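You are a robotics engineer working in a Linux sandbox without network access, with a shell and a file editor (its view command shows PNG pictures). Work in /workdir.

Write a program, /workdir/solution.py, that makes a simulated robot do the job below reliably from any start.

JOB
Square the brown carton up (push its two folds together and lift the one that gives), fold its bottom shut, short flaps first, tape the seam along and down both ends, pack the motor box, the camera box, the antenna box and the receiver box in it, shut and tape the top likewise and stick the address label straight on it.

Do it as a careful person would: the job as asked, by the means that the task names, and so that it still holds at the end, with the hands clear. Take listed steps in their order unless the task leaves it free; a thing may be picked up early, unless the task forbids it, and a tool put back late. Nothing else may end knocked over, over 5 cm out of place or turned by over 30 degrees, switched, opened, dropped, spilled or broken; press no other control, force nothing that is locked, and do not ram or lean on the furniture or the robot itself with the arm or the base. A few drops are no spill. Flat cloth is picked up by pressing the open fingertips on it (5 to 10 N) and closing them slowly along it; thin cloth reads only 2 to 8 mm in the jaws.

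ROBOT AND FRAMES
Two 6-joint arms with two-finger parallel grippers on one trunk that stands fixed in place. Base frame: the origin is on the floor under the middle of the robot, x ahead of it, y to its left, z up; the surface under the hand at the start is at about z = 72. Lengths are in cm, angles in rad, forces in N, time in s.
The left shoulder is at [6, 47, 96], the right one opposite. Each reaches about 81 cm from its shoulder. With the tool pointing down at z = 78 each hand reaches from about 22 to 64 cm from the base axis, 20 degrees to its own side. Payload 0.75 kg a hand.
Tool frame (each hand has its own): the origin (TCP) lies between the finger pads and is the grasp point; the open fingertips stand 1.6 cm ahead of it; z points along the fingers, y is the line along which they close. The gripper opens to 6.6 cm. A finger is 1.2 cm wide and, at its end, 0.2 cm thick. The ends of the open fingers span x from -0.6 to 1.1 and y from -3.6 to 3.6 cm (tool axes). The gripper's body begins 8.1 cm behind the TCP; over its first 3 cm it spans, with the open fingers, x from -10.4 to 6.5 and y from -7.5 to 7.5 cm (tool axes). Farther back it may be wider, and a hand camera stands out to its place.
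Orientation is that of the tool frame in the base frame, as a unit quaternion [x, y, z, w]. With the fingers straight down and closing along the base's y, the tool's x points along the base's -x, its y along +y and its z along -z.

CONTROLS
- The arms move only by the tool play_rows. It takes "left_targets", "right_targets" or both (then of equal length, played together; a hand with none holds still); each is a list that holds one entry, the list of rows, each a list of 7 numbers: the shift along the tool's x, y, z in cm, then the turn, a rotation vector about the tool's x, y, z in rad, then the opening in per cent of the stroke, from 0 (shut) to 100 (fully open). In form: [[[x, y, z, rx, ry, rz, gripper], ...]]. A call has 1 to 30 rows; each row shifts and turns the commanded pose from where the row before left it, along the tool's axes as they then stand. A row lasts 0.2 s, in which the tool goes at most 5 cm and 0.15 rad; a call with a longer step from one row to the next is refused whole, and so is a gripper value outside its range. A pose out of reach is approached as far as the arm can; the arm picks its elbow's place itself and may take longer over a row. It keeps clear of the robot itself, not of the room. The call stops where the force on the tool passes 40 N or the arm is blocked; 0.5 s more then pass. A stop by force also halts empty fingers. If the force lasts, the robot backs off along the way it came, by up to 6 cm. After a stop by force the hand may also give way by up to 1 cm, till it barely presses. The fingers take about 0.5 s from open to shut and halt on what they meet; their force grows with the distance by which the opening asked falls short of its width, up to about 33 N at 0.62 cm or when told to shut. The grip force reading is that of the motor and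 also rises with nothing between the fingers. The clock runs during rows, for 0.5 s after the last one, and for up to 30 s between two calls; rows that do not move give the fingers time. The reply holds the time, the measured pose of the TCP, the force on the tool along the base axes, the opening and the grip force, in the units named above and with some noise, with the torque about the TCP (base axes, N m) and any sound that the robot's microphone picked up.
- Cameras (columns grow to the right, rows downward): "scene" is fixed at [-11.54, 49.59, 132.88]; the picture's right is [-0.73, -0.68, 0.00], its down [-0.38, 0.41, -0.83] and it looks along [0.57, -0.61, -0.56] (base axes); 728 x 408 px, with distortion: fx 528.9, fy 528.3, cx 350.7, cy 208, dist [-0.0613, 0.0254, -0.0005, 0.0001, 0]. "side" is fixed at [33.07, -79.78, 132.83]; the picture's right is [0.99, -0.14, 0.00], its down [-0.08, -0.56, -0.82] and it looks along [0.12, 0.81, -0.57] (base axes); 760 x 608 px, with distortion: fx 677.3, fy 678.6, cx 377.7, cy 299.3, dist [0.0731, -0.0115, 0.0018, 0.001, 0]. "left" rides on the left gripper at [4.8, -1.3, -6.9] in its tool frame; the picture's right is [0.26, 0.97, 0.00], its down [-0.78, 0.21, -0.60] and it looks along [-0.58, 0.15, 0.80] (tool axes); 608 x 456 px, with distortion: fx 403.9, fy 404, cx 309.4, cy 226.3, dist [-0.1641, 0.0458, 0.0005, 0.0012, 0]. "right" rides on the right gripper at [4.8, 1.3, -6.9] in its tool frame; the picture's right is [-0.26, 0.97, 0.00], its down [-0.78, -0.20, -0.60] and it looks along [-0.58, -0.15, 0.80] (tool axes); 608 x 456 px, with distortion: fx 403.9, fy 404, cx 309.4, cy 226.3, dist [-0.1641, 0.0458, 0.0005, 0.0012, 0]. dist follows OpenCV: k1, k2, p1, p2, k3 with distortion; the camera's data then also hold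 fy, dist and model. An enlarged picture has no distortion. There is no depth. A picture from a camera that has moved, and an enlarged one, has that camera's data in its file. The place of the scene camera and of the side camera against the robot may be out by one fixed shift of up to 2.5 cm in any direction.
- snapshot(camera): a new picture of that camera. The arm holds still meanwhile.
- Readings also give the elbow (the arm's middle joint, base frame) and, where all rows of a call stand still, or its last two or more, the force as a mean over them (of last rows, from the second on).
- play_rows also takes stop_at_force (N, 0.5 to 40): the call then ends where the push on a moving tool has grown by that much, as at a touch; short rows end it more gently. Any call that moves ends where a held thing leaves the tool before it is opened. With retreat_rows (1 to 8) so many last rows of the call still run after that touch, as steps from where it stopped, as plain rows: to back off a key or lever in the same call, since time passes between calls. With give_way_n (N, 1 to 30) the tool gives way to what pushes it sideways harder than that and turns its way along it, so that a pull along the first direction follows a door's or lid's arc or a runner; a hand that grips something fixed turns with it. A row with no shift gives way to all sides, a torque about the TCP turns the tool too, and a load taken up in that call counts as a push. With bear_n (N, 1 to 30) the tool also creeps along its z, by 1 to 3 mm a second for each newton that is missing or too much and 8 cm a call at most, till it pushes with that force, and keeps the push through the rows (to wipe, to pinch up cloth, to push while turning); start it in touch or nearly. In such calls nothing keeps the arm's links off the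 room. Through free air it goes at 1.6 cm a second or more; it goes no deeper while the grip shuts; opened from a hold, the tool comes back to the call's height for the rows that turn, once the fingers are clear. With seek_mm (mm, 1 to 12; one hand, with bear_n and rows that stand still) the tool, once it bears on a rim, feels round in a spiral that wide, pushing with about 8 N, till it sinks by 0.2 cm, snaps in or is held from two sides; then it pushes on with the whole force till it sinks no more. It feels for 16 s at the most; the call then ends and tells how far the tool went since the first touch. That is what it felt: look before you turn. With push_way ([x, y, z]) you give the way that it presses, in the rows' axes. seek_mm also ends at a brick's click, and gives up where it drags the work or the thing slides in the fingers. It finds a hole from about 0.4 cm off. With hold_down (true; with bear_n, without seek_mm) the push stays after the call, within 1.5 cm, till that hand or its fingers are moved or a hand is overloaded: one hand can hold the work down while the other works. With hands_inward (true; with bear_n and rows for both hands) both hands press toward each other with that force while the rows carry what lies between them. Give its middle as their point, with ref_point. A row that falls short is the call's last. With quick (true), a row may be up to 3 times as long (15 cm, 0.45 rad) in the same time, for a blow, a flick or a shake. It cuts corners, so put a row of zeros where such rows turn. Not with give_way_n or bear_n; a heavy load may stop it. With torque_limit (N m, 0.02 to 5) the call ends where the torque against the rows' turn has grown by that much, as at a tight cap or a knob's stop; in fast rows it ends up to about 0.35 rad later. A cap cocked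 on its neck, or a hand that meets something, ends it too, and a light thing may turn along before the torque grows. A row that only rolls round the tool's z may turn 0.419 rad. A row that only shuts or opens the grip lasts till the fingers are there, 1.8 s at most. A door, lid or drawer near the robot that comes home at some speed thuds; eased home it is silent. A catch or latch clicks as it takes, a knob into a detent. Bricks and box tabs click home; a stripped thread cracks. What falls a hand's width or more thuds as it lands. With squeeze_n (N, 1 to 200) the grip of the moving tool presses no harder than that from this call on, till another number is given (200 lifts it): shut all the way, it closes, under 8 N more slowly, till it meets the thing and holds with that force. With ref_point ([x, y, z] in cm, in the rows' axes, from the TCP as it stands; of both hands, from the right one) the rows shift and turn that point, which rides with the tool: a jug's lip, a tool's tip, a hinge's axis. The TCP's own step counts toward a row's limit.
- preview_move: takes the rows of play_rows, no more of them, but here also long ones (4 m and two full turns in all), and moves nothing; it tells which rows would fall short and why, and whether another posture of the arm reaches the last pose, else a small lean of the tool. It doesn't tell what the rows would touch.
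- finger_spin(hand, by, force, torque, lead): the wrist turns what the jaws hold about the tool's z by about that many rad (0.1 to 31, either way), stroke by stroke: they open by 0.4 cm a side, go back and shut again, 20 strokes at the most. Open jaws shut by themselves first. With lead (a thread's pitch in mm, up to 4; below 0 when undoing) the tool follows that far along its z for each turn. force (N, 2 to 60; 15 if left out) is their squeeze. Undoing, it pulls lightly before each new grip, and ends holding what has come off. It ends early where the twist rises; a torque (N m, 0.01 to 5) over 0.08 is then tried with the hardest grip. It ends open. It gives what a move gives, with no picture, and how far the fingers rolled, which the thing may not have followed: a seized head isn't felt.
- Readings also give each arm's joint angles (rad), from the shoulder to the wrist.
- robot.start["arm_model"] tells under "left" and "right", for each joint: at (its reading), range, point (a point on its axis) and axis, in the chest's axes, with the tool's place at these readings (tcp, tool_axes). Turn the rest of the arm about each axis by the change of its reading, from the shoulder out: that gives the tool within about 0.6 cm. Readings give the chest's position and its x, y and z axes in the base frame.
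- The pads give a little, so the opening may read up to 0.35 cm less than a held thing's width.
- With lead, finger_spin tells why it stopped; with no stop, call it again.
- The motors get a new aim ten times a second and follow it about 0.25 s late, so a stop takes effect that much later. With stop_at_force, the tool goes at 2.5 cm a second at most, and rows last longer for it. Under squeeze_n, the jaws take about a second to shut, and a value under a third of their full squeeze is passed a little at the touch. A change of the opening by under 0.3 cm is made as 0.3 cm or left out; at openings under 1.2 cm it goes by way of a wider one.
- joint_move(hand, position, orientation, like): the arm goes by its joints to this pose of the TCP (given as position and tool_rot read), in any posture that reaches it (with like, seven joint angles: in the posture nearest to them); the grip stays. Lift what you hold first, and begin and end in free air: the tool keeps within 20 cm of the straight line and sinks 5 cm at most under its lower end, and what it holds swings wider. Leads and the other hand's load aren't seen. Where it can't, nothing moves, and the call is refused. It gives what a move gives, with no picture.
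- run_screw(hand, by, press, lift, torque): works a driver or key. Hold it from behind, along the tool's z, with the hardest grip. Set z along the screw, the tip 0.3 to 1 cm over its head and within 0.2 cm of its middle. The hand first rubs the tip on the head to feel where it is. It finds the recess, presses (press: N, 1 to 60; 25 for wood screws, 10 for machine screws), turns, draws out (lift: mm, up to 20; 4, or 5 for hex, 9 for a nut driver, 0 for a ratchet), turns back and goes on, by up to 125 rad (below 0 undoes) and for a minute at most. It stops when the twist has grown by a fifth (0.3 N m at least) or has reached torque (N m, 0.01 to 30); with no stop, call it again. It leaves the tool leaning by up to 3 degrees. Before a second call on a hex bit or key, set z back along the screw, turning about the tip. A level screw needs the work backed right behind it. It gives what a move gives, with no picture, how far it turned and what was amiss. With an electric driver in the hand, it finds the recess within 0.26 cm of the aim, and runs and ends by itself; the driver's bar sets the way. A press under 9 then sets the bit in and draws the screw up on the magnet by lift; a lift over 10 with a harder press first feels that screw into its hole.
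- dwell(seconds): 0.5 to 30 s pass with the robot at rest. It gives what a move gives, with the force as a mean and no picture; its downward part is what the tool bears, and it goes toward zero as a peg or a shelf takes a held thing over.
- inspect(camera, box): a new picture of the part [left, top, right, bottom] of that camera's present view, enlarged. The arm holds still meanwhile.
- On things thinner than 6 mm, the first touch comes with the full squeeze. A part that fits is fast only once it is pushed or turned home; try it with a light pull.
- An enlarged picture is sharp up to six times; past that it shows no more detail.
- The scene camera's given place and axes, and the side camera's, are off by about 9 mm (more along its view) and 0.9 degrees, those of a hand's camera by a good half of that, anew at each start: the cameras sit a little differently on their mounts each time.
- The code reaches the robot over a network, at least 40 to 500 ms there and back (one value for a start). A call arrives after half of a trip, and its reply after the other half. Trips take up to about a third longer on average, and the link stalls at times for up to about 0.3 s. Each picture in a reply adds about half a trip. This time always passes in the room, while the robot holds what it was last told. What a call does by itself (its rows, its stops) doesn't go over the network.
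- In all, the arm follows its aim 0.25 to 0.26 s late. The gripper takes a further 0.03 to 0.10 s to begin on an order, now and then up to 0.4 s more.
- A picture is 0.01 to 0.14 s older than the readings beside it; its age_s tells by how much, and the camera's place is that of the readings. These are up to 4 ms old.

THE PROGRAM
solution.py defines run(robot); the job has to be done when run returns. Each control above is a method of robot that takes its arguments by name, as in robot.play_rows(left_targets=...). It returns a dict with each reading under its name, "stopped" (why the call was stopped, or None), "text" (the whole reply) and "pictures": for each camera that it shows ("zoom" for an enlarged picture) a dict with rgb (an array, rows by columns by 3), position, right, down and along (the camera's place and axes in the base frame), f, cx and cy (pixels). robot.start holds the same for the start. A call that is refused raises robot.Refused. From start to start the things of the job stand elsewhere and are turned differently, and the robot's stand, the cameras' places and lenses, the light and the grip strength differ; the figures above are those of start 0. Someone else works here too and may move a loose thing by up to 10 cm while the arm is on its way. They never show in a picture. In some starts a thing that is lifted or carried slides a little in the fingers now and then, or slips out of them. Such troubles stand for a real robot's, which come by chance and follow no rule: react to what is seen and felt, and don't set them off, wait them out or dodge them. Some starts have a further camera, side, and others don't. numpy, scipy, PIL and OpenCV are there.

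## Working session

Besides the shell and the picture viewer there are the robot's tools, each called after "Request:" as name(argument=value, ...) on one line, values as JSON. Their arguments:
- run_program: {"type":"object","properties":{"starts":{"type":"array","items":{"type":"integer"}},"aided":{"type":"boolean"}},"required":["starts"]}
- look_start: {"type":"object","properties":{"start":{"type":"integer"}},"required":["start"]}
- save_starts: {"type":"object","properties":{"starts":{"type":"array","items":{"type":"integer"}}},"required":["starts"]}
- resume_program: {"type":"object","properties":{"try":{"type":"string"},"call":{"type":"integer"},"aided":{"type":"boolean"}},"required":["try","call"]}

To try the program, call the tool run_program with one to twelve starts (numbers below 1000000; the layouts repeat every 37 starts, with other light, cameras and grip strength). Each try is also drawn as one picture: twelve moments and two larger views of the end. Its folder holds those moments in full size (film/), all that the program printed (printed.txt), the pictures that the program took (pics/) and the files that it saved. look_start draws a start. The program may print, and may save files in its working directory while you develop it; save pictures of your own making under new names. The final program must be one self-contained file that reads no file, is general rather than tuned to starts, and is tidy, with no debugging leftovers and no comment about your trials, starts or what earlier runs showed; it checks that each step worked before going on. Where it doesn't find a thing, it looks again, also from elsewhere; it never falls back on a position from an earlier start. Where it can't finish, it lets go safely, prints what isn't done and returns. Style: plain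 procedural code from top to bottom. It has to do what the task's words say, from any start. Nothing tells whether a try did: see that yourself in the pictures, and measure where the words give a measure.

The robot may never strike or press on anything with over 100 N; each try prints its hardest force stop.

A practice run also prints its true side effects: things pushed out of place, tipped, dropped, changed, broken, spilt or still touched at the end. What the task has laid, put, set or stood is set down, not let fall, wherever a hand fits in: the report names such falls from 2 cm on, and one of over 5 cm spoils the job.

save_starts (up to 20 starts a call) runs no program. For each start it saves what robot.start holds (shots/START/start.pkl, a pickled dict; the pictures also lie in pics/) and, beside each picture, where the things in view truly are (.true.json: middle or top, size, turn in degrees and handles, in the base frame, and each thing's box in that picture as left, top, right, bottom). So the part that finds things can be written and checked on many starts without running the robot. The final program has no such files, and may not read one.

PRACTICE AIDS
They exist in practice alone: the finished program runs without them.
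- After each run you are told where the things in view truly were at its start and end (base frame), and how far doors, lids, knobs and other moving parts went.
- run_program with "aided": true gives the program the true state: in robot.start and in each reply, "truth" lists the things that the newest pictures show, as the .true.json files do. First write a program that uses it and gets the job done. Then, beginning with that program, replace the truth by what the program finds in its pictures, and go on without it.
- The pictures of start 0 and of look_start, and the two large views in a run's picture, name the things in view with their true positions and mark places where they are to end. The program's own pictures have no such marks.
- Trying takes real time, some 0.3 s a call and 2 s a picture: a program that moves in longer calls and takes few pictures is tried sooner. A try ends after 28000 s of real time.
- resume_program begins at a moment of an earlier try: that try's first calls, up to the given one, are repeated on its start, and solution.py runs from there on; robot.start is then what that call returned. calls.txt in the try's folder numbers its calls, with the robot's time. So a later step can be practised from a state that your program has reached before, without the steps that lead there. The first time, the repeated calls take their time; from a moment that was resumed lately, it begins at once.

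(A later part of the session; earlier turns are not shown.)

```bash
cd /workdir && cp -r src bak/src_$(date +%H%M) && wc -l src/*.py dev/*.py && cat src/1_core.py
```

```text
   502 src/1_core.py
   257 src/2_sight.py
   166 src/3_things.py
    74 src/4_find.py
   134 src/5_boxes.py
   195 src/6_square.py
   106 src/7_turn.py
    93 src/8_flaps.py
   120 src/9_tape.py
    46 dev/ba.py
    47 dev/ba2.py
    19 dev/ba3.py
     7 dev/base.py
    28 dev/camfit.py
    64 dev/design.py
    26 dev/e1.py
    14 dev/e10.py
    16 dev/e11.py
     9 dev/e12.py
    21 dev/e13.py
    23 dev/e14.py
     7 dev/e15.py
    12 dev/e16.py
    18 dev/e17.py
    22 dev/e18.py
    18 dev/e19.py
    20 dev/e2.py
    30 dev/e20.py
    23 dev/e21.py
    31 dev/e22.py
    20 dev/e23.py
    17 dev/e24.py
    20 dev/e25.py
    20 dev/e26.py
    12 dev/e27.py
    13 dev/e28.py
    15 dev/e29.py
    14 dev/e3.py
    24 dev/e30.py
    30 dev/e31.py
    12 dev/e32.py
    20 dev/e33.py
    20 dev/e34.py
    23 dev/e35.py
    11 dev/e36.py
    15 dev/e37.py
    19 dev/e4.py
    18 dev/e5.py
    12 dev/e6.py
    18 dev/e7.py
    20 dev/e8.py
    17 dev/e9.py
    30 dev/geo.py
   108 dev/harness.py
    18 dev/kp.py
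    26 dev/lay.py
    32 dev/ld.py
   112 dev/lib0.py
   292 dev/lib1.py
     4 dev/m1.py
     6 dev/m2.py
     4 dev/m3.py
    15 dev/m4.py
     7 dev/m5.py
     4 dev/m6.py
    32 dev/mock.py
    17 dev/mont.py
    12 dev/plot.py
     9 dev/sc.py
    14 dev/sv.py
    11 dev/t1.py
    11 dev/t10.py
    10 dev/t11.py
     8 dev/t12.py
    18 dev/t13.py
    16 dev/t14.py
    28 dev/t2.py
    26 dev/t3.py
    24 dev/t4.py
    14 dev/t5.py
     9 dev/t6.py
    19 dev/t7.py
    11 dev/t8.py
    23 dev/t9.py
    13 dev/top.py
     1 dev/views.py
    23 dev/vw.py
  3545 total
"""Put up a flat carton, tape its bottom, pack four boxes, tape its top and label it.

Lengths are in cm and forces in N. A hand's pose is (place of the fingertips, tool axes as columns).
On the carton, u runs along the seam toward the right hand and v across it, away from the robot.
"""
import itertools
import re
from functools import partial

import cv2
import numpy as np
from scipy.optimize import least_squares, minimize
from scipy.spatial import cKDTree
from scipy.spatial.transform import Rotation

HANDS = ("left", "right")
OTHER = {"left": "right", "right": "left"}
SIDE = {"left": -1.0, "right": 1.0}
X, Y, Z = np.eye(3)
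NONE = np.zeros(3)

TABLE = 72.0
DECK, DECK_FRONT = 83.3, 20.0
OPEN, TIP = 6.6, 1.6
UPPER_ARM, FOREARM, HAND_LENGTH, KINK = 30.58, 30.0, 21.58, 0.1962
LOWEST = np.array([-1.5, -1.815, 0.035, -3.054, -1.833, -3.054])
HIGHEST = np.array([1.8, 1.222, 3.107, 3.054, 2.199, 3.054])
STIFFNESS = np.array([66, 250, 290, 25, 100, 5]) * 100.0
FRICTION = np.array([0.0015, 0.0115, 0.0095, 0.004, 0.005, 0.003])
FLANGE = np.array([[0.0, 0, 1], [0, 1, 0], [-1, 0, 0]])
REST = np.array([0.25, -0.35, 1.9, 0.0, 1.3, 0.25])

LINK = {}    # the robot and its last reply
ARM = {}     # for each hand: its aim, its calibration and what it holds
WORLD = {}   # for each thing: the blocks (middle, axes, half sizes) that the arms keep clear of
JOB = {}     # where the things were last seen and how far the work has got


class Trouble(Exception):
    """A step did not go as planned."""


# ---------------------------------------------------------------- geometry

def vec(*values):
    return np.array(values, float)


def unit(v):
    return v / np.linalg.norm(v)


def norm(v):
    return float(np.linalg.norm(v))


def sin(degrees):
    return np.sin(np.radians(degrees))


def cos(degrees):
    return np.cos(np.radians(degrees))


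def heading(degrees):
    return vec(cos(degrees), sin(degrees), 0)


def bearing(v):
    return float(np.degrees(np.arctan2(v[1], v[0])))


def wrap(degrees, period=360):
    return (degrees + period / 2) % period - period / 2


def turn(axis, degrees):
    return cv2.Rodrigues(unit(axis) * np.radians(degrees))[0]


def turn_of(axes):
    return Rotation.from_matrix(axes).as_rotvec()


def frame(along, closing):
    """Tool axes with the fingers pointing `along` and closing about the way of `closing`."""
    z = unit(along)
    y = unit(closing - z * (closing @ z))
    return np.column_stack([np.cross(y, z), y, z])


def block(middle, axes, size):
    return np.asarray(middle, float), axes, np.asarray(size, float) / 2


def corners(part):
    middle, axes, half = part
    return middle + (np.array(list(itertools.product((-1, 1), repeat=3))) * half) @ axes.T


def skin(low, high, step=1.3):
    """Points on the faces of an upright block."""
    lines = [np.linspace(a, b, int((b - a) / step) + 2) for a, b in zip(low, high)]
    points = np.stack(np.meshgrid(*lines), -1).reshape(-1, 3)
    return points[(np.isclose(points, low) | np.isclose(points, high)).any(1)]


def distance(points, part):
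    middle, axes, half = part
    beyond = np.abs((points - middle) @ axes) - half
    return np.linalg.norm(np.maximum(beyond, 0), axis=-1) + np.minimum(beyond.max(-1), 0)


# ---------------------------------------------------------------- the arms

def shoulder(hand):
    return vec(6, -47 * SIDE[hand], 96)


def about(axis, angle):
    return cv2.Rodrigues(axis * angle)[0]


def chain(hand, q):
    """The fingertips, the tool's axes, and a point and the axis of each joint."""
    s, base = SIDE[hand], shoulder(hand)
    waist = about(Z, s * q[0])
    elbow = base + waist @ about(Y, q[1] + KINK) @ Z * UPPER_ARM
    forearm = waist @ about(Y, q[1] + q[2] - np.pi / 2)
    wrist = elbow + FOREARM * forearm[:, 0]
    rolled = forearm @ about(X, s * q[3])
    flange = rolled @ about(Y, q[4]) @ about(X, s * q[5])
    points = np.array([base, base, elbow, wrist, wrist, wrist])
    axes = np.array([s * Z, waist[:, 1], waist[:, 1], s * forearm[:, 0], rolled[:, 1], s * flange[:, 0]])
    return wrist + HAND_LENGTH * flange[:, 0], flange @ FLANGE, points, axes


def forward(hand, q):
    return chain(hand, q)[:2]


def levers(hand, q, point=NONE):
    """How a point of the tool moves and how the tool turns with each joint."""
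    tip, tool, points, axes = chain(hand, q)
    return np.cross(axes, tip + tool @ point - points).T, axes.T


def inverse(hand, tip, tool, near=None):
    """Joint angles for a pose, or None where it lies out of reach or past a joint's limit."""
    s = SIDE[hand]
    wrist = tip - HAND_LENGTH * tool[:, 2] - shoulder(hand)
    reach, radius = norm(wrist), np.hypot(wrist[0], wrist[1])
    if not 10 < reach < UPPER_ARM + FOREARM - 0.4:
        return None
    waist = np.arctan2(wrist[1], wrist[0])
    lift = np.arctan2(radius, wrist[2]) - np.arccos((UPPER_ARM**2 + reach**2 - FOREARM**2) / (2 * UPPER_ARM * reach))
    dip = np.arctan2(UPPER_ARM * np.cos(lift) - wrist[2], radius - UPPER_ARM * np.sin(lift))
    m = (about(Z, waist) @ about(Y, dip)).T @ tool @ FLANGE.T
    q = vec(s * waist, lift - KINK, dip - lift + KINK + np.pi / 2, s * np.arctan2(m[1, 0], -m[2, 0]),
            np.arccos(np.clip(m[0, 0], -1, 1)), s * np.arctan2(m[0, 1], m[0, 2]))
    jumps = near is not None and np.abs(q - near).max() > 1.2
    return None if jumps or (q < LOWEST + 0.05).any() or (q > HIGHEST - 0.05).any() else q


def ease(hand, q):
    """How far a posture stays from the limits of reach, of the joints and of a straight wrist."""
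    stretch = UPPER_ARM + FOREARM - norm(chain(hand, q)[2][3] - shoulder(hand))
    return min((q - LOWEST).min(), (HIGHEST - q).min(), q[4] - 0.1, stretch / 10)


def effort(q0, q1):
    return norm((q1 - q0) * (1, 1, 1, 0.4, 0.4, 0.25))


def read_pose(hand):
    reply = LINK["reply"]
    tool = Rotation.from_quat(reply[hand + "_tool_rot"]).as_matrix()
    return np.array(reply[hand + "_position"]) + TIP * tool[:, 2], tool


def read_joints(hand):
    return np.array(LINK["reply"][hand + "_joint angles"])[[0, 1, 3, 4, 5, 6]]


def joints(hand):
    return read_joints(hand) + ARM[hand]["offset"]


def pose(hand):
    return forward(hand, joints(hand))


def aim(hand):
    return forward(hand, ARM[hand]["q"])


def width(hand):
    return LINK["reply"][hand + "_width"]


def lag(hand):
    return ARM[hand]["q"] - joints(hand)


def busy(hand):
    return ARM[hand]["load"] is not None or ARM[hand]["push"].any()


def connect(robot):
    LINK.update(robot=robot, reply=robot.start, heard=[])
    WORLD["table"] = [block((0, 0, TABLE - 20), np.eye(3), (400, 400, 40))]
    WORLD["deck"] = [block((DECK_FRONT - 25, 0, DECK - 10), np.eye(3), (50, 130, 20))]
    for hand in HANDS:
        ARM[hand] = dict(offset=np.zeros(6), mount=np.zeros(6), bias=np.zeros(6), friction=FRICTION.copy(), trails=[],
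                         opening=min(width(hand), OPEN), load=None, point=NONE)
        anchor(hand)


def anchor(hand):
    """After a stop the robot takes the measured pose for its aim; follow suit."""
    ARM[hand].update(sent=read_pose(hand), q=joints(hand), way=np.zeros(6), trim=np.zeros(6), push=NONE)


# ---------------------------------------------------------------- keeping clear

def hand_shape(hand, opening):
    """The convex parts of a hand as points in the tool's axes, from the fingertips."""
    fingers = [np.array([(x * min(0.55 + 0.33 * d, 2.9), s * (opening / 2 + y), -d)
                         for d in np.arange(0, 9.4, 0.77) for x in (-1, 0, 1) for y in (0.05 * d, min(0.2 + 0.4 * d, 2.55))])
               for s in (-1, 1)]
    lens = 1.3 * SIDE[hand]
    return fingers + [skin((-2, -7.5, -11.9), (2, 7.5, -9.3), 1.6), skin((3.5, lens - 1.2, -10.6), (6.5, lens + 1.2, -8.9)),
                      skin((-12, -2.3, -15.6), (-6.5, 2.3, -10.9), 1.9), skin((-4.3, -3, -23), (2, 3, -11), 2.5)]


SHAPES = {}
LIMB = skin((-2.5, -2.8, -3), (2.5, 2.8, 30), 3)


def body(hand, q, opening):
    """The convex parts of an arm, with what it holds, as points in the base frame."""
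    key = hand, round(opening * 4) / 4
    if key not in SHAPES:
        SHAPES[key] = hand_shape(*key)
    tip, tool, points, axes = chain(hand, q)
    load = ARM[hand]["load"]
    parts = [tip + part @ tool.T for part in SHAPES[key]] + [points[2] + LIMB @ frame(points[3] - points[2], axes[1]).T]
    return parts if load is None else parts + [tip + load @ tool.T]


def gap(points, but=()):
    """The least distance from points to the table, the robot's deck and the things, but for those named."""
    parts = [part for name, parts in WORLD.items() if name not in but for part in parts]
    return min(distance(points, part).min() for part in parts)


def room(hand, q, opening, but=()):
    return gap(np.vstack(body(hand, q, opening)), but)


def above(tip, tool, rise):
    """A pose on the way out from a pose: half upward, half backward."""
    return tip + rise * unit(Z - tool[:, 2]), tool


def clearance(hand, poses, opening, but):
    """The least room that a hand has in some poses; far below zero where it cannot take one of them."""
    qs = [inverse(hand, tip, tool) for tip, tool in poses]
    if any(q is None or ease(hand, q) < 0.06 for q in qs) or np.abs(np.diff(qs, axis=0)).max(initial=0) > 1:
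        return -99.0
    if min(part[:, 2].min() for part in body(hand, qs[0], opening)[2:]) < TABLE + 0.7:
        return -99.0
    return min(room(hand, q, opening, (*but, "table")) for q in qs)


def apart(qs, openings):
    left, right = (np.vstack(body(hand, qs[hand], openings[hand])) for hand in HANDS)
    return min(cKDTree(left).query(right, distance_upper_bound=9)[0].min(), 9)


def between(hand, q0, q1, step=4.4, swing=0.13):
    """Postures on the way from q0 to q1, with no more than one row between any two."""
    count = 1
    while True:
        qs = [q0 + (q1 - q0) * k / count for k in range(count + 1)]
        poses = [forward(hand, q) for q in qs]
        worst = max(max(norm(a[0] - b[0]) / step, norm(a[1] - b[1]) / 1.414 / swing) for a, b in zip(poses, poses[1:]))
        if worst <= 1:
            return qs[1:]
        count = int(count * worst) + 1


def detours(hand, q):
    """Postures that lie above a posture, or back from it."""
    tip, tool = forward(hand, q)
    home = unit((shoulder(hand) - tip) * (1, 1, 0))
    shifts = [7 * Z, 5 * Z - 6 * tool[:, 2], 14 * Z, 12 * Z + 10 * home, 22 * Z + 8 * home]
    found = [inverse(hand, tip + shift, tool, q) for shift in shifts]
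    return [q] + [other for other in found if other is not None]


def route(hand, goal, opening, around=None):
    """A free way from the present aim to a posture; `around` is where the other arm stands, if it counts."""
    start, other = ARM[hand]["q"], OTHER[hand]
    wide = max(opening, ARM[hand]["opening"])

    def clearance(q):
        gap = 9 if around is None else apart({hand: q, other: around[0]}, {hand: wide, other: around[1]})
        return min(room(hand, q, wide), gap - 1)

    ends = [(forward(hand, q)[0], clearance(q) - 0.4) for q in (start, goal)]
    legs = {}

    def free(q):
        tip = forward(hand, q)[0]
        return clearance(q) >= min([2.2] + [gap + 0.2 * norm(tip - place) for place, gap in ends])

    def leg(a, b):
        key = a.tobytes(), b.tobytes()
        if key not in legs:
            qs = between(hand, a, b) if norm(a - b) > 1e-6 else []
            legs[key] = qs if all(free(q) for q in qs[1::2] + qs[::2]) else None
        return legs[key]

    ways = []
    for a, b in itertools.product(detours(hand, start), detours(hand, goal)):
        high = (a + b) / 2 - vec(0, 0.45, 0.1, 0, 0, 0)
        ways += [[start, a, b, goal], [start, a, high, b, goal], [start, a, REST, b, goal]]
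    for way in sorted(ways, key=lambda way: sum(map(effort, way, way[1:]))):
        if all(leg(a, b) is not None for a, b in zip(way, way[1:])):
            return [q for a, b in zip(way, way[1:]) for q in leg(a, b)] or [goal]
    return None


# ---------------------------------------------------------------- moving

def row(hand, q, opening, push):
    """The next row of play_rows, led ahead by the joints' friction and by the force that is wanted."""
    arm = ARM[hand]
    arm["way"] = np.clip(arm["way"] + (q - arm["q"]) / 0.002, -1, 1)
    lead = arm["bias"] + arm["trim"] + arm["friction"] * arm["way"] + levers(hand, q, arm["point"])[0].T @ push / STIFFNESS
    tip, tool = forward(hand, q - arm["offset"] + lead)
    was_tip, was_tool = arm["sent"]
    shift = was_tool.T @ (tip - TIP * tool[:, 2] - was_tip + TIP * was_tool[:, 2])
    swing = turn_of(was_tool.T @ tool)
    share = min(1, 4.95 / max(norm(shift), 1e-6), 0.149 / max(norm(swing), 1e-6))
    tool = was_tool @ cv2.Rodrigues(share * swing)[0]
    tip = was_tip - TIP * was_tool[:, 2] + was_tool @ shift * share + TIP * tool[:, 2]
    arm.update(q=q, opening=opening, push=push, sent=(tip, tool))
    return [float(x) for x in (*share * shift, *share * swing, np.clip(opening / OPEN, 0, 1) * 100)]


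def play(tracks):
    """Play lists of (joint angles, opening, force) for one or both hands."""
    count = max(len(track) for track in tracks.values())
    tracks = {hand: tracks.get(hand) or [(ARM[hand]["q"], ARM[hand]["opening"], ARM[hand]["push"])] for hand in HANDS}
    done = repeats = 0
    while done < count:
        steps = range(done, min(done + 30, count))
        rows = {hand + "_targets": [[row(hand, *track[min(k, len(track) - 1)]) for k in steps]] for hand, track in tracks.items()}
        reply = LINK["reply"] = LINK["robot"].play_rows(**rows)
        LINK["heard"] += [line for line in reply["text"].split("\n") if line.startswith("heard")]
        short = [hand for hand in HANDS if any(key.startswith(hand + " hand out of reach") for key in reply)]
        for hand in HANDS if reply["stopped"] else short:
            anchor(hand)
        if short:
            raise Trouble(f"the {short[0]} hand fell short of its way")
        if not reply["stopped"]:
            done += len(steps)
            continue
        carrying = any(ARM[hand]["load"] is not None and hand in reply["stopped"] for hand in HANDS)
        at = re.search(r"row (\d+)", reply["stopped"])
        repeats += 1
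        if "held thing" not in reply["stopped"] or carrying or not at or repeats > 5:
            raise Trouble(reply["stopped"])
        done += int(at[1]) - 1


def straight(hand, q, targets, counts):
    """Rows along straight lines through targets (tip, tool, opening, force), or None where one is out of reach."""
    track = []
    for (tip0, tool0, _, push0), (tip1, tool1, opening, push1), count in zip(targets, targets[1:], counts):
        swing = turn_of(tool0.T @ tool1)
        for k in np.arange(1, count + 1) / count:
            q = inverse(hand, tip0 + (tip1 - tip0) * k, tool0 @ cv2.Rodrigues(swing * k)[0], q)
            if q is None:
                return None
            track.append((q, opening, push0 + (push1 - push0) * k))
    return track


def at(tip=None, tool=None, opening=None, push=None):
    """A target; what is left out stays as it is."""
    return tip, tool, opening, push


def move(*stages, speed=3.0, swing=0.11):
    """Go straight through stages, each a target for one or both hands, at so many cm and rad a row."""
    hands = [hand for hand in HANDS if any(hand in stage for stage in stages)]
    targets = {hand: [(*aim(hand), ARM[hand]["opening"], ARM[hand]["push"])] for hand in hands}
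    counts = []
    for stage in stages:
        most = 0
        for hand in hands:
            old = targets[hand][-1]
            new = tuple(was if wanted is None else wanted for was, wanted in zip(old, stage.get(hand, at())))
            targets[hand].append(new)
            most = max(most, norm(new[0] - old[0]) / speed, norm(turn_of(old[1].T @ new[1])) / swing, norm(new[3] - old[3]) / 3)
        counts.append(int(most) + 1)
    tracks = {hand: straight(hand, ARM[hand]["q"], targets[hand], counts) for hand in hands}
    if any(track is None for track in tracks.values()):
        raise Trouble("a straight move leaves the arm's reach")
    play(tracks)


def go(hand, *target, speed=3.0, swing=0.11, **named):
    move({hand: at(*target, **named)}, speed=speed, swing=swing)


def shift(hand, by, **named):
    go(hand, aim(hand)[0] + by, **named)


def grip(hand, opening, rows=3):
    move(*[{hand: at(opening=opening)}] * rows)


def learn(hand):
    """Update the model of how far each joint trails its command, from a move in free air."""
    arm = ARM[hand]
    trail = lag(hand) + arm["bias"] + arm["friction"] * arm["way"]
    arm["trails"] = arm["trails"][-39:] + [(arm["way"].copy(), trail)]
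    ways, trails = (np.array(column) for column in zip(*arm["trails"]))
    for j in range(6):
        good = (np.abs(ways[:, j]) > 0.99) & (np.abs(trails[:, j]) < 0.06)
        terms = np.vstack([np.column_stack([np.ones(good.sum()), ways[good, j]]), 0.8 * np.eye(2)])
        bias, friction = np.linalg.lstsq(terms, np.r_[trails[good, j], 0, 0.8 * FRICTION[j]], rcond=None)[0]
        arm["bias"][j], arm["friction"][j] = bias, max(friction, 0.4 * FRICTION[j])


def travel(goals):
    """Bring hands through free air to postures; goals maps a hand to (joint angles, opening)."""
    if any(q is None for q, _ in goals.values()):
        raise Trouble("a pose is out of reach")
    now = {hand: (ARM[hand]["q"], ARM[hand]["opening"]) for hand in HANDS}
    plans = []
    if len(goals) == 2:
        ways = {hand: route(hand, *goals[hand]) for hand in HANDS}
        if all(ways.values()):
            need = min([3.5] + [apart(*({hand: end[hand][i] for hand in HANDS} for i in (0, 1))) - 0.5 for end in (now, goals)])
            openings = {hand: goals[hand][1] for hand in HANDS}
            steps = range(max(len(way) for way in ways.values()))
            if all(apart({hand: way[min(k, len(way) - 1)] for hand, way in ways.items()}, openings) >= need for k in steps):
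                plans = [ways]
    for order in itertools.permutations(goals):
        if not plans:
            places = dict(now)
            for hand in order:
                plans.append({hand: route(hand, *goals[hand], places[OTHER[hand]])})
                places[hand] = goals[hand]
            plans = plans if all(way for plan in plans for way in plan.values()) else []
    if not plans:
        raise Trouble("no free way for the arms")
    for ways in plans:
        tracks = {}
        for hand, way in ways.items():
            ARM[hand]["trim"] = np.zeros(6)
            before = way[-2] if len(way) > 1 else ARM[hand]["q"]
            tracks[hand] = [(q, goals[hand][1], NONE) for q in way[:-1] + [0.3 * before + 0.7 * way[-1], way[-1]]]
        play(tracks)
        for hand in ways:
            if norm(pose(hand)[0] - aim(hand)[0]) > 4:
                anchor(hand)
                raise Trouble(f"the {hand} hand did not get where it was sent")
            if ARM[hand]["load"] is None:
                learn(hand)


def reach(targets):
    """Travel to targets (tip, tool, opening)."""
    travel({hand: (inverse(hand, tip, tool), ARM[hand]["opening"] if opening is None else opening)
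            for hand, (tip, tool, opening, _) in targets.items()})


def settle(*hands, within=0.2):
    """In free air, trim the commands till the hands stand where they are meant to."""
    for _ in range(3):
        tracks = {}
        for hand in hands:
            arm, error = ARM[hand], lag(hand)
            reaches = levers(hand, arm["q"], arm["point"])[0]
            if norm(reaches @ error) > within or np.abs(error).max() > 0.025:
                matters = (np.linalg.norm(reaches, axis=0) * np.abs(error) > within / 3) | (np.abs(error) > 0.012)
                arm["trim"] = np.clip(arm["trim"] + 0.85 * error * matters, -0.07, 0.07)
                back = matters & (error * arm["way"] < 0)
                arm["way"] = np.where(back, 0.6 * np.sign(error), arm["way"])
                tracks[hand] = [(arm["q"], arm["opening"], arm["push"])]
        if not tracks:
            return
        play(tracks)
```

```bash
cd /workdir && cat src/6_square.py src/7_turn.py
```

```text
# ---------------------------------------------------------------- squaring the carton up

PIVOT, SWING, FRONT_WALL = 11.0, 14.9, 7.6
OVERFOLD = 135


def locate_flat_carton():
    middle = JOB["flat carton"][0]
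    locate("carton", lambda views, radius: find_flat_carton(views, middle, radius), HANDS, middle, 46)
    middle, yaw = JOB["flat carton"]
    x, y, _ = middle - FRONT_WALL * heading(yaw)
    JOB["carton"] = dict(x=x, y=y, yaw=yaw, lying=True, shear=2, **UNFOLDED)


def locate_carton(*free):
    """Look at the carton with the free hands; returns its middle and u."""
    middle, axes = carton_frame(JOB["carton"])
    line = None if JOB["carton"]["lying"] else axes[:, 0] * np.sign(-axes[1, 0])
    locate("carton", partial(find_carton, free), [hand for hand in HANDS if not busy(hand)], middle, 42, line)
    return carton_frame(JOB["carton"])[0], heading(JOB["carton"]["yaw"])


def carton_foot():
    """The point of the table under the carton's lowest wall or its bottom, and u."""
    return vec(JOB["carton"]["x"], JOB["carton"]["y"], TABLE), heading(JOB["carton"]["yaw"])


def stop_pose(foot, u, back=0.0):
    """The left hand's shut fingertips at the left fold of the carton whose lower wall has its middle at `foot`."""
    return foot - (PIVOT + 0.2 + back) * u + 0.15 * Z, frame(u * sin(32) - Z * cos(32), -u)


def right_fold(foot, u, shear):
    return foot + (PIVOT + SWING * cos(shear)) * u + (CARD + SWING * sin(shear)) * Z


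def lift_pose(foot, u, shear, back=0.0):
    """The right hand's fingertips side by side, their edges on the right fold."""
    return right_fold(foot, u, shear) + (0.4 + back) * u - 0.55 * Z, frame(-u * sin(24) - Z * cos(24), np.cross(u, Z))


def astride_pose(foot, u, shear, back=0.0, down=0.7):
    """The right hand astride the right fold: one finger on the wall below it and the other on the wall above."""
    tool = frame(-u * sin(28) - Z * cos(28), -u)
    return right_fold(foot, u, shear) + back * u - down * Z + 1.8 * tool[:, 1], tool


def clamp_pose(hand, point, u, roll, tilt, back=0.0):
    """Fingertips on an end wall, on the line through a point; at roll 0 the hand's back camera is up, at 90 away from the robot."""
    s, rolled = SIDE[hand], turn(u, -roll)
    return point + s * (LENGTH / 2 + 0.2 + back) * u, frame(-s * u * cos(tilt) - rolled @ Z * sin(tilt), -s * rolled @ np.cross(Z, u))


def squaring_room(middle, yaw):
    """How much room the carton and the hands have to square it up at a place."""
    u = heading(yaw)
    foot = middle - FRONT_WALL * u
    folded = carton_faces(dict(x=foot[0], y=foot[1], yaw=yaw, lying=True, shear=OVERFOLD, **UNFOLDED))
    edges = np.linspace(folded, np.roll(folded, 1, axis=1), 9).reshape(-1, 3)
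    rooms = [gap(edges, ("table", "carton")),
             clearance("left", [stop_pose(foot, u, 1.5), stop_pose(foot, u, -1)], 0, ("carton",)),
             clearance("right", [lift_pose(foot, u, shear, 1.5) for shear in (2, 20, 50, 88)], 2.4, ("carton",)),
             clearance("right", [astride_pose(foot, u, shear, 2) for shear in (25, 60, 100, OVERFOLD)], 3.6, ("carton",))]
    rooms += [clearance(hand, [clamp_pose(hand, foot + 9.3 * Z, u, 0, 10, back) for back in (0, 2.5)], OPEN, ("carton",)) for hand in HANDS]
    return min(rooms)


def pressing(hand, point, place):
    """The pose in which a hand's shut fingertips bear on a point of the flat carton when that lies at a place."""
    middle, yaw = place
    tip = middle + turn(Z, yaw) @ point
    outward = unit((tip - shoulder(hand)) * (1, 1, 0))
    lean = np.interp(norm(tip - shoulder(hand)), (57, 66), (0, 14))
    return tip, frame(outward * sin(lean) - Z * cos(lean), np.cross(Z, outward))


def drag(points, places):
    """Slide the flat carton through places; `points` tells for one or both hands where they bear on it."""
    poses = [{hand: pressing(hand, point, place) for hand, point in points.items()} for place in places]
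    travel({hand: (inverse(hand, *above(*poses[0][hand], 5)) if hand in points else REST, 0) for hand in HANDS})
    move({hand: at(tip + 1.2 * Z) for hand, (tip, _) in poses[0].items()})
    settle(*points, within=0.4)
    stages = [{hand: at(tip, push=-5 * Z) for hand, (tip, _) in poses[0].items()}] * 2
    for before, after in zip(poses, poses[1:]):
        stages.append({hand: at(tip, tool, push=3 * unit(tip - before[hand][0]) - 5 * Z) for hand, (tip, tool) in after.items()})
    move(*stages, speed=1.2)
    move({hand: at(push=NONE) for hand in points}, {hand: at(*above(*poses[-1][hand], 5)) for hand in points})


def place_flat_carton():
    """Slide the flat carton to where it lies across the robot with room all round."""
    goals = [(vec(x, y, TABLE), yaw) for x in (39.5, 37.5, 41.5) for y in range(-16, -35, -2) for yaw in (-90, -83, -97)]
    rooms = [min(squaring_room(*goal), 3) for goal in goals]
    for _ in range(6):
        locate_flat_carton()
        middle, yaw = JOB["flat carton"]
        merits = [clear - 0.04 * norm(place - middle) - 0.15 * abs(place[0] - 39.5) - 0.04 * abs(turned + 90)
                  for clear, (place, turned) in zip(rooms, goals)]
        goal, turned = goals[np.argmax(merits)]
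        if abs(yaw + 90) < 13 and 35.5 < middle[0] < 46 and squaring_room(middle, yaw) > min(1.5, max(rooms) - 0.7):
            return
        places = [(middle + (goal - middle) * k, yaw + (turned - yaw) * k) for k in np.linspace(0, 1, 7)]
        ways = []
        for point in (vec(-15, v, 0.8) for v in (0, -4.5, 4.5, -9, 9)):
            good = [tip[0] > 31 and clearance("left", [(tip, tool), above(tip, tool, 5)], 0, ("carton",)) > 1
                    for tip, tool in (pressing("left", point, place) for place in places)]
            ways.append(((good + [False]).index(False), point))
        count, point = max(ways, key=lambda way: way[0])
        if count >= 3:
            drag({"left": point, "right": vec(7, 0, 1.15)}, places[:count])
        else:
            toward = goal - middle if norm(goal - middle) > 3 else 4 * Y
            drag({"right": vec(1, 0, 1.15)}, [(middle + toward * k, yaw) for k in (0, 0.2, 1)])
    raise Trouble("the flat carton does not slide to where there is room")


def open_carton():
    """Push the two folds together and lift the right one till the walls stand upright; returns whether it gave.

    It gives only when the fingertips bear on the cut edge of the card, so their height is taken from a touch on the table.
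    """
    foot, u = carton_foot()
    starts = {"left": stop_pose(foot, u, 0.9), "right": lift_pose(foot, u, 2, 1.3)}
    reach({hand: at(*above(*start, 7), opening) for (hand, start), opening in zip(starts.items(), (0, 2.4))})
    move({hand: at(tip + 1.5 * Z) for hand, (tip, _) in starts.items()})
    settle(*HANDS)
    move({hand: at(tip - 0.45 * Z) for hand, (tip, _) in starts.items()}, speed=0.6)
    stop, start = (tip + (pose(hand)[0] - tip) * Z for hand, (tip, _) in starts.items())
    rise = 0.16
    for _ in range(4):
        move({"left": at(stop + 0.05 * Z, push=NONE), "right": at(start + rise * Z, push=NONE)}, {"right": at(start + rise * Z - 0.7 * u)})
        settle("right", within=0.06)
        move({"right": at(start + rise * Z - 3 * u)}, {"left": at(push=3 * u), "right": at(push=-3 * u)}, speed=0.6)
        error = (pose("right")[0] - start)[2] - 0.24
        if abs(error) < 0.11:
            break
        rise -= 0.8 * error
    span = norm(pose("right")[0] - pose("left")[0])
    nose = pose("right")[0] - 0.6 * u - right_fold(foot, u, 2)

    def stages(shears, forces):
        tips = [right_fold(foot, u, shear) + nose for shear in shears]
        return [{"left": at(push=force * u), "right": at(tip, push=force * unit(stop - tip))} for tip, force in zip(tips, forces)]

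    move(*stages((2, 6, 12, 18, 24, 32, 40), (10, 14, 15, 12, 9, 6, 4)), speed=0.7)
    gave = 1.1 < span - norm(pose("right")[0] - pose("left")[0]) < 3.6
    if gave:
        move(*stages(range(48, 89, 8), [4] * 6), *stages(range(80, 23, -8), [1] * 8), speed=1.3)
    else:
        move(*stages((30, 15, 4), (3, 3, 1)), speed=1.3)
    move({hand: at(aim(hand)[0] + 2.5 * SIDE[hand] * u + Z, push=NONE) for hand in HANDS})
    return gave


def raise_carton():
    """Push the half-open carton upright against the left hand and bear down on it with the right."""
    (foot, u), shear = carton_foot(), JOB["carton"]["shear"]
    reach({"left": at(*above(*stop_pose(foot, u, 1), 7), 0), "right": at(*above(*astride_pose(foot, u, shear, 2), 6), 3.6)})
    move({"left": at(stop_pose(foot, u, 0.7)[0] + 1.5 * Z), "right": at(*above(*astride_pose(foot, u, shear, 2), 1))})
    settle(*HANDS)
    foot = foot - 0.5 * u
    move({"left": at(*stop_pose(foot, u, 0.2), push=-2 * Z), "right": at(*astride_pose(foot, u, shear, 2))}, speed=0.7)
    move(*[{"left": at(push=3 * u - 2 * Z), "right": at(*astride_pose(foot, u, angle, -0.3), push=-4 * u - 2 * Z)}
           for angle in np.linspace(shear, 88, 8)], speed=1.1)
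    move({"left": at(push=NONE), "right": at(*astride_pose(foot, u, 88, -0.3, 0.9), push=-2 * u - 10 * Z)}, speed=0.6)
    shift("left", -8 * u + 14 * Z)
    set_carton(x=foot[0], y=foot[1], shear=88)


def overfold_carton():
    """Fold the carton over the other way, so that it springs back nearer to square."""
    if JOB["carton"]["shear"] < 70:
        raise_carton()
    else:
        (foot, u), shear = carton_foot(), JOB["carton"]["shear"]
        reach({"right": at(*above(*astride_pose(foot, u, shear, 1.5), 4), 3.6)})
        move({"right": at(*astride_pose(foot, u, shear, 0.6, 0))}, {"right": at(*astride_pose(foot, u, shear, 0.3, 0.5), push=-8 * Z)}, speed=0.8)
    (foot, u), shear = carton_foot(), JOB["carton"]["shear"]
    over = [at(*astride_pose(foot, u, angle, np.interp(angle, (88, 120), (0, 1)), 0.6), push=-np.interp(angle, (88, 120), (9, 4)) * Z)
            for angle in np.linspace(shear + 3, OVERFOLD, 10)]
    back = [at(*astride_pose(foot, u, angle, 1.4 + (OVERFOLD - angle) / 30, 0.8 - (OVERFOLD - angle) / 40), push=NONE)
            for angle in range(OVERFOLD - 5, 84, -10)]
    move(*[{"right": target} for target in over + [at(push=-14 * Z)] + back + [at(back[-1][0] + 5 * u + 3 * Z)]], speed=1.4)
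    set_carton(shear=85)


def square_up():
    for _ in range(9):
        locate_carton("shear")
        if JOB["carton"]["shear"] > 87:
            return
        overfold_carton()
    raise Trouble("the carton does not stay square")


# ---------------------------------------------------------------- turning the carton

def choose_bench():
    """The place of the table where the standing carton and both hands have the most room."""
    u, options = -Y, []
    swept = np.vstack([(15.5 * CIRCLE + Z * z) @ frame(u, Z).T + 17 * Z for z in (-11.6, -6, 0, 6, 11.6)] + [14 * CIRCLE + Z * z for z in (1, 7)])
    for foot in (vec(x, y, TABLE) for x in np.arange(37, 42) for y in range(-17, -7)):
        rooms = [clearance(hand, [clamp_pose(hand, foot + rise * Z, u, roll, 0, back) for back in (0, 2.5)], OPEN, ("carton",))
                 for hand in HANDS for rise, roll in ((12.6, 90), (9.1, 75), (9, 255))]
        options.append((min(gap(foot + swept, ("table", "carton")), *rooms, 2.2) - 0.1 * abs(foot[0] - 39.5) - 0.05 * abs(foot[1] + 10), foot))
    JOB["bench"] = max(options, key=lambda option: option[0])[1]


def clamp(point, yaw, roll, tilt, back=0.0, force=0.0):
    u = heading(yaw)
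    return {hand: at(*clamp_pose(hand, point, u, roll, tilt, back), push=-SIDE[hand] * force * u) for hand in HANDS}


def roll_carton(start, end, height, openings, force):
    """Clamp the carton between the hands, roll it over at a height and set it down; start and end are (point, yaw, roll, tilt)."""
    def part_way(k, z):
        point, *angles = (a + (b - a) * k for a, b in zip(start, end))
        return vec(*point[:2], z), *angles

    reach({hand: at(tip + 5 * Z, tool, openings[hand]) for hand, (tip, tool, _, _) in clamp(*start, 3).items()})
    move(clamp(*start, 2))
    settle(*HANDS)
    move(clamp(*start, 0.2), *[clamp(*start, 0.2, force)] * 3, speed=0.6)
    lifted = [clamp(*part_way(k, height), 0.2, force) for k in np.linspace(0, 1, int(abs(end[2] - start[2]) / 10) + 2)]
    move(*lifted, clamp(*part_way(1, end[0][2] + 1.2), 0.2, force), speed=1.5, swing=0.09)
    move(*[clamp(*end, 0.2, force)] * 2, *[clamp(*end, 0.2)] * 2, clamp(*end, 1.5), speed=0.6)
    move(clamp(*end, 3), clamp(end[0] + 5 * Z, *end[1:], 3.5))


def stand_up():
    """Stand the carton on the bench with its bottom flaps up."""
    middle, _ = carton_frame(JOB["carton"])
    bench = JOB["bench"]
    roll_carton((middle + 0.8 * Z, JOB["carton"]["yaw"], 0, 10), (bench + vec(0.8, 0, 12.6), -90, 90, 0), 89, dict(left=0, right=OPEN), 5)
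    set_carton(x=bench[0], y=bench[1], yaw=-90, lying=False, shear=90)


def corner_hold(point, yaw, skew, tilt, back=0.0, force=0.0):
    """The hands astride two opposite upright edges; `yaw` is the seam's way to the left and `skew`, 1 or -1, picks the diagonal."""
    corner, bisector = turn(Z, yaw) @ vec(LENGTH, skew * BREADTH, 0) / 2, yaw + 45 * skew
    facing, stage = (bisector + 95) / 2, {}
    for hand in HANDS:
        s, inward = SIDE[hand], SIDE[hand] * heading(facing)
        tip = point - s * (corner - 2 * heading(2 * bisector - facing)) - (0.4 + back) * inward
        stage[hand] = at(tip, frame(inward * cos(tilt) - Z * sin(tilt), np.cross(Z, inward)), 4, s * force * unit(corner))
    return stage


def twist_carton(by, force):
    """Slide the standing carton to the bench while turning it by as much of an angle as one hold allows."""
    middle, yaw, bench = carton_frame(JOB["carton"])[0], JOB["carton"]["yaw"], JOB["bench"]
    holds = []
    for skew in (1, -1):
        diagonal = 102 + wrap(yaw + 34.6 * skew - 102, 180)
        if 44 < diagonal < 160:
            holds.append((np.clip(by, 48 - diagonal, 158 - diagonal), diagonal - 34.6 * skew, skew))
    step, start, skew = min(holds, key=lambda hold: abs(by - hold[0]))
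    way = [(middle + 3 * Z + k * (bench - middle) * (1, 1, 0), start + k * step, skew) for k in np.linspace(0, 1, 12)]
    tilt = max((40, 32, 50, 58), key=lambda tilt: min(2, *[
        clearance(hand, [corner_hold(*place, tilt, 3)[hand][:2] for place in way], 4, ("carton",)) for hand in HANDS]))
    reach(corner_hold(way[0][0] + 5 * Z, start, skew, tilt, 4))
    move(corner_hold(*way[0], tilt, 2.5))
    settle(*HANDS, within=0.3)
    move(corner_hold(*way[0], tilt), *[corner_hold(*way[0], tilt, 0, force)] * 2, speed=0.7); log()
    for i in range(0,12,4): move(*[corner_hold(*place, tilt, 0, force) for place in way[i:i+4]], speed=1.4); log()
    move(corner_hold(*way[-1], tilt), corner_hold(*way[-1], tilt, 3), speed=1.2); log()
    move(corner_hold(way[-1][0] + 5 * Z, start + step, skew, tilt, 4))
    set_carton(x=bench[0], y=bench[1], yaw=yaw + step)


def centre_carton(*free):
    """Look at the standing carton, and bring it to the bench with u to the right if it is not there; returns its middle and u."""
    for _ in range(7):
        middle, u = locate_carton(*free)
        off = wrap(-90 - JOB["carton"]["yaw"] - 30) + 30
        bench, force = JOB["bench"], 9 if JOB["carton"]["under"] else 5
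        if abs(off) < 7 and norm((middle - bench)[:2]) < 1.8:
            return middle, u
        if abs(off) > 14:
            twist_carton(off, force)
        else:
            hold = middle + 3.5 * Z
            roll_carton((hold, JOB["carton"]["yaw"], 0, 10), (vec(*bench[:2], hold[2]), -90, 0, 10), hold[2] + 1.5, dict(left=0, right=0), force)
            set_carton(x=bench[0], y=bench[1], yaw=-90)
    raise Trouble("the carton does not turn into place")


def swap_ends():
    """Name the carton's ends the other way round, so that centring it turns it half round."""
    carton = JOB["carton"]
    set_carton(yaw=carton["yaw"] - 180, **{flap: carton[other] for flap, other in zip(FLAPS, FLAPS[2:] + FLAPS[:2])})


def turn_over():
    """Turn the carton from its taped bottom up to its open top up."""
    middle, _ = centre_carton()
    bench = JOB["bench"]
    roll_carton((middle - 3.5 * Z, JOB["carton"]["yaw"], 75, 0), (bench + 9 * Z, -90, 255, 0), 92, dict(left=OPEN, right=OPEN), 7)
    set_carton(x=bench[0], y=bench[1], yaw=-90, **{**UNFOLDED, "under": 90})
```

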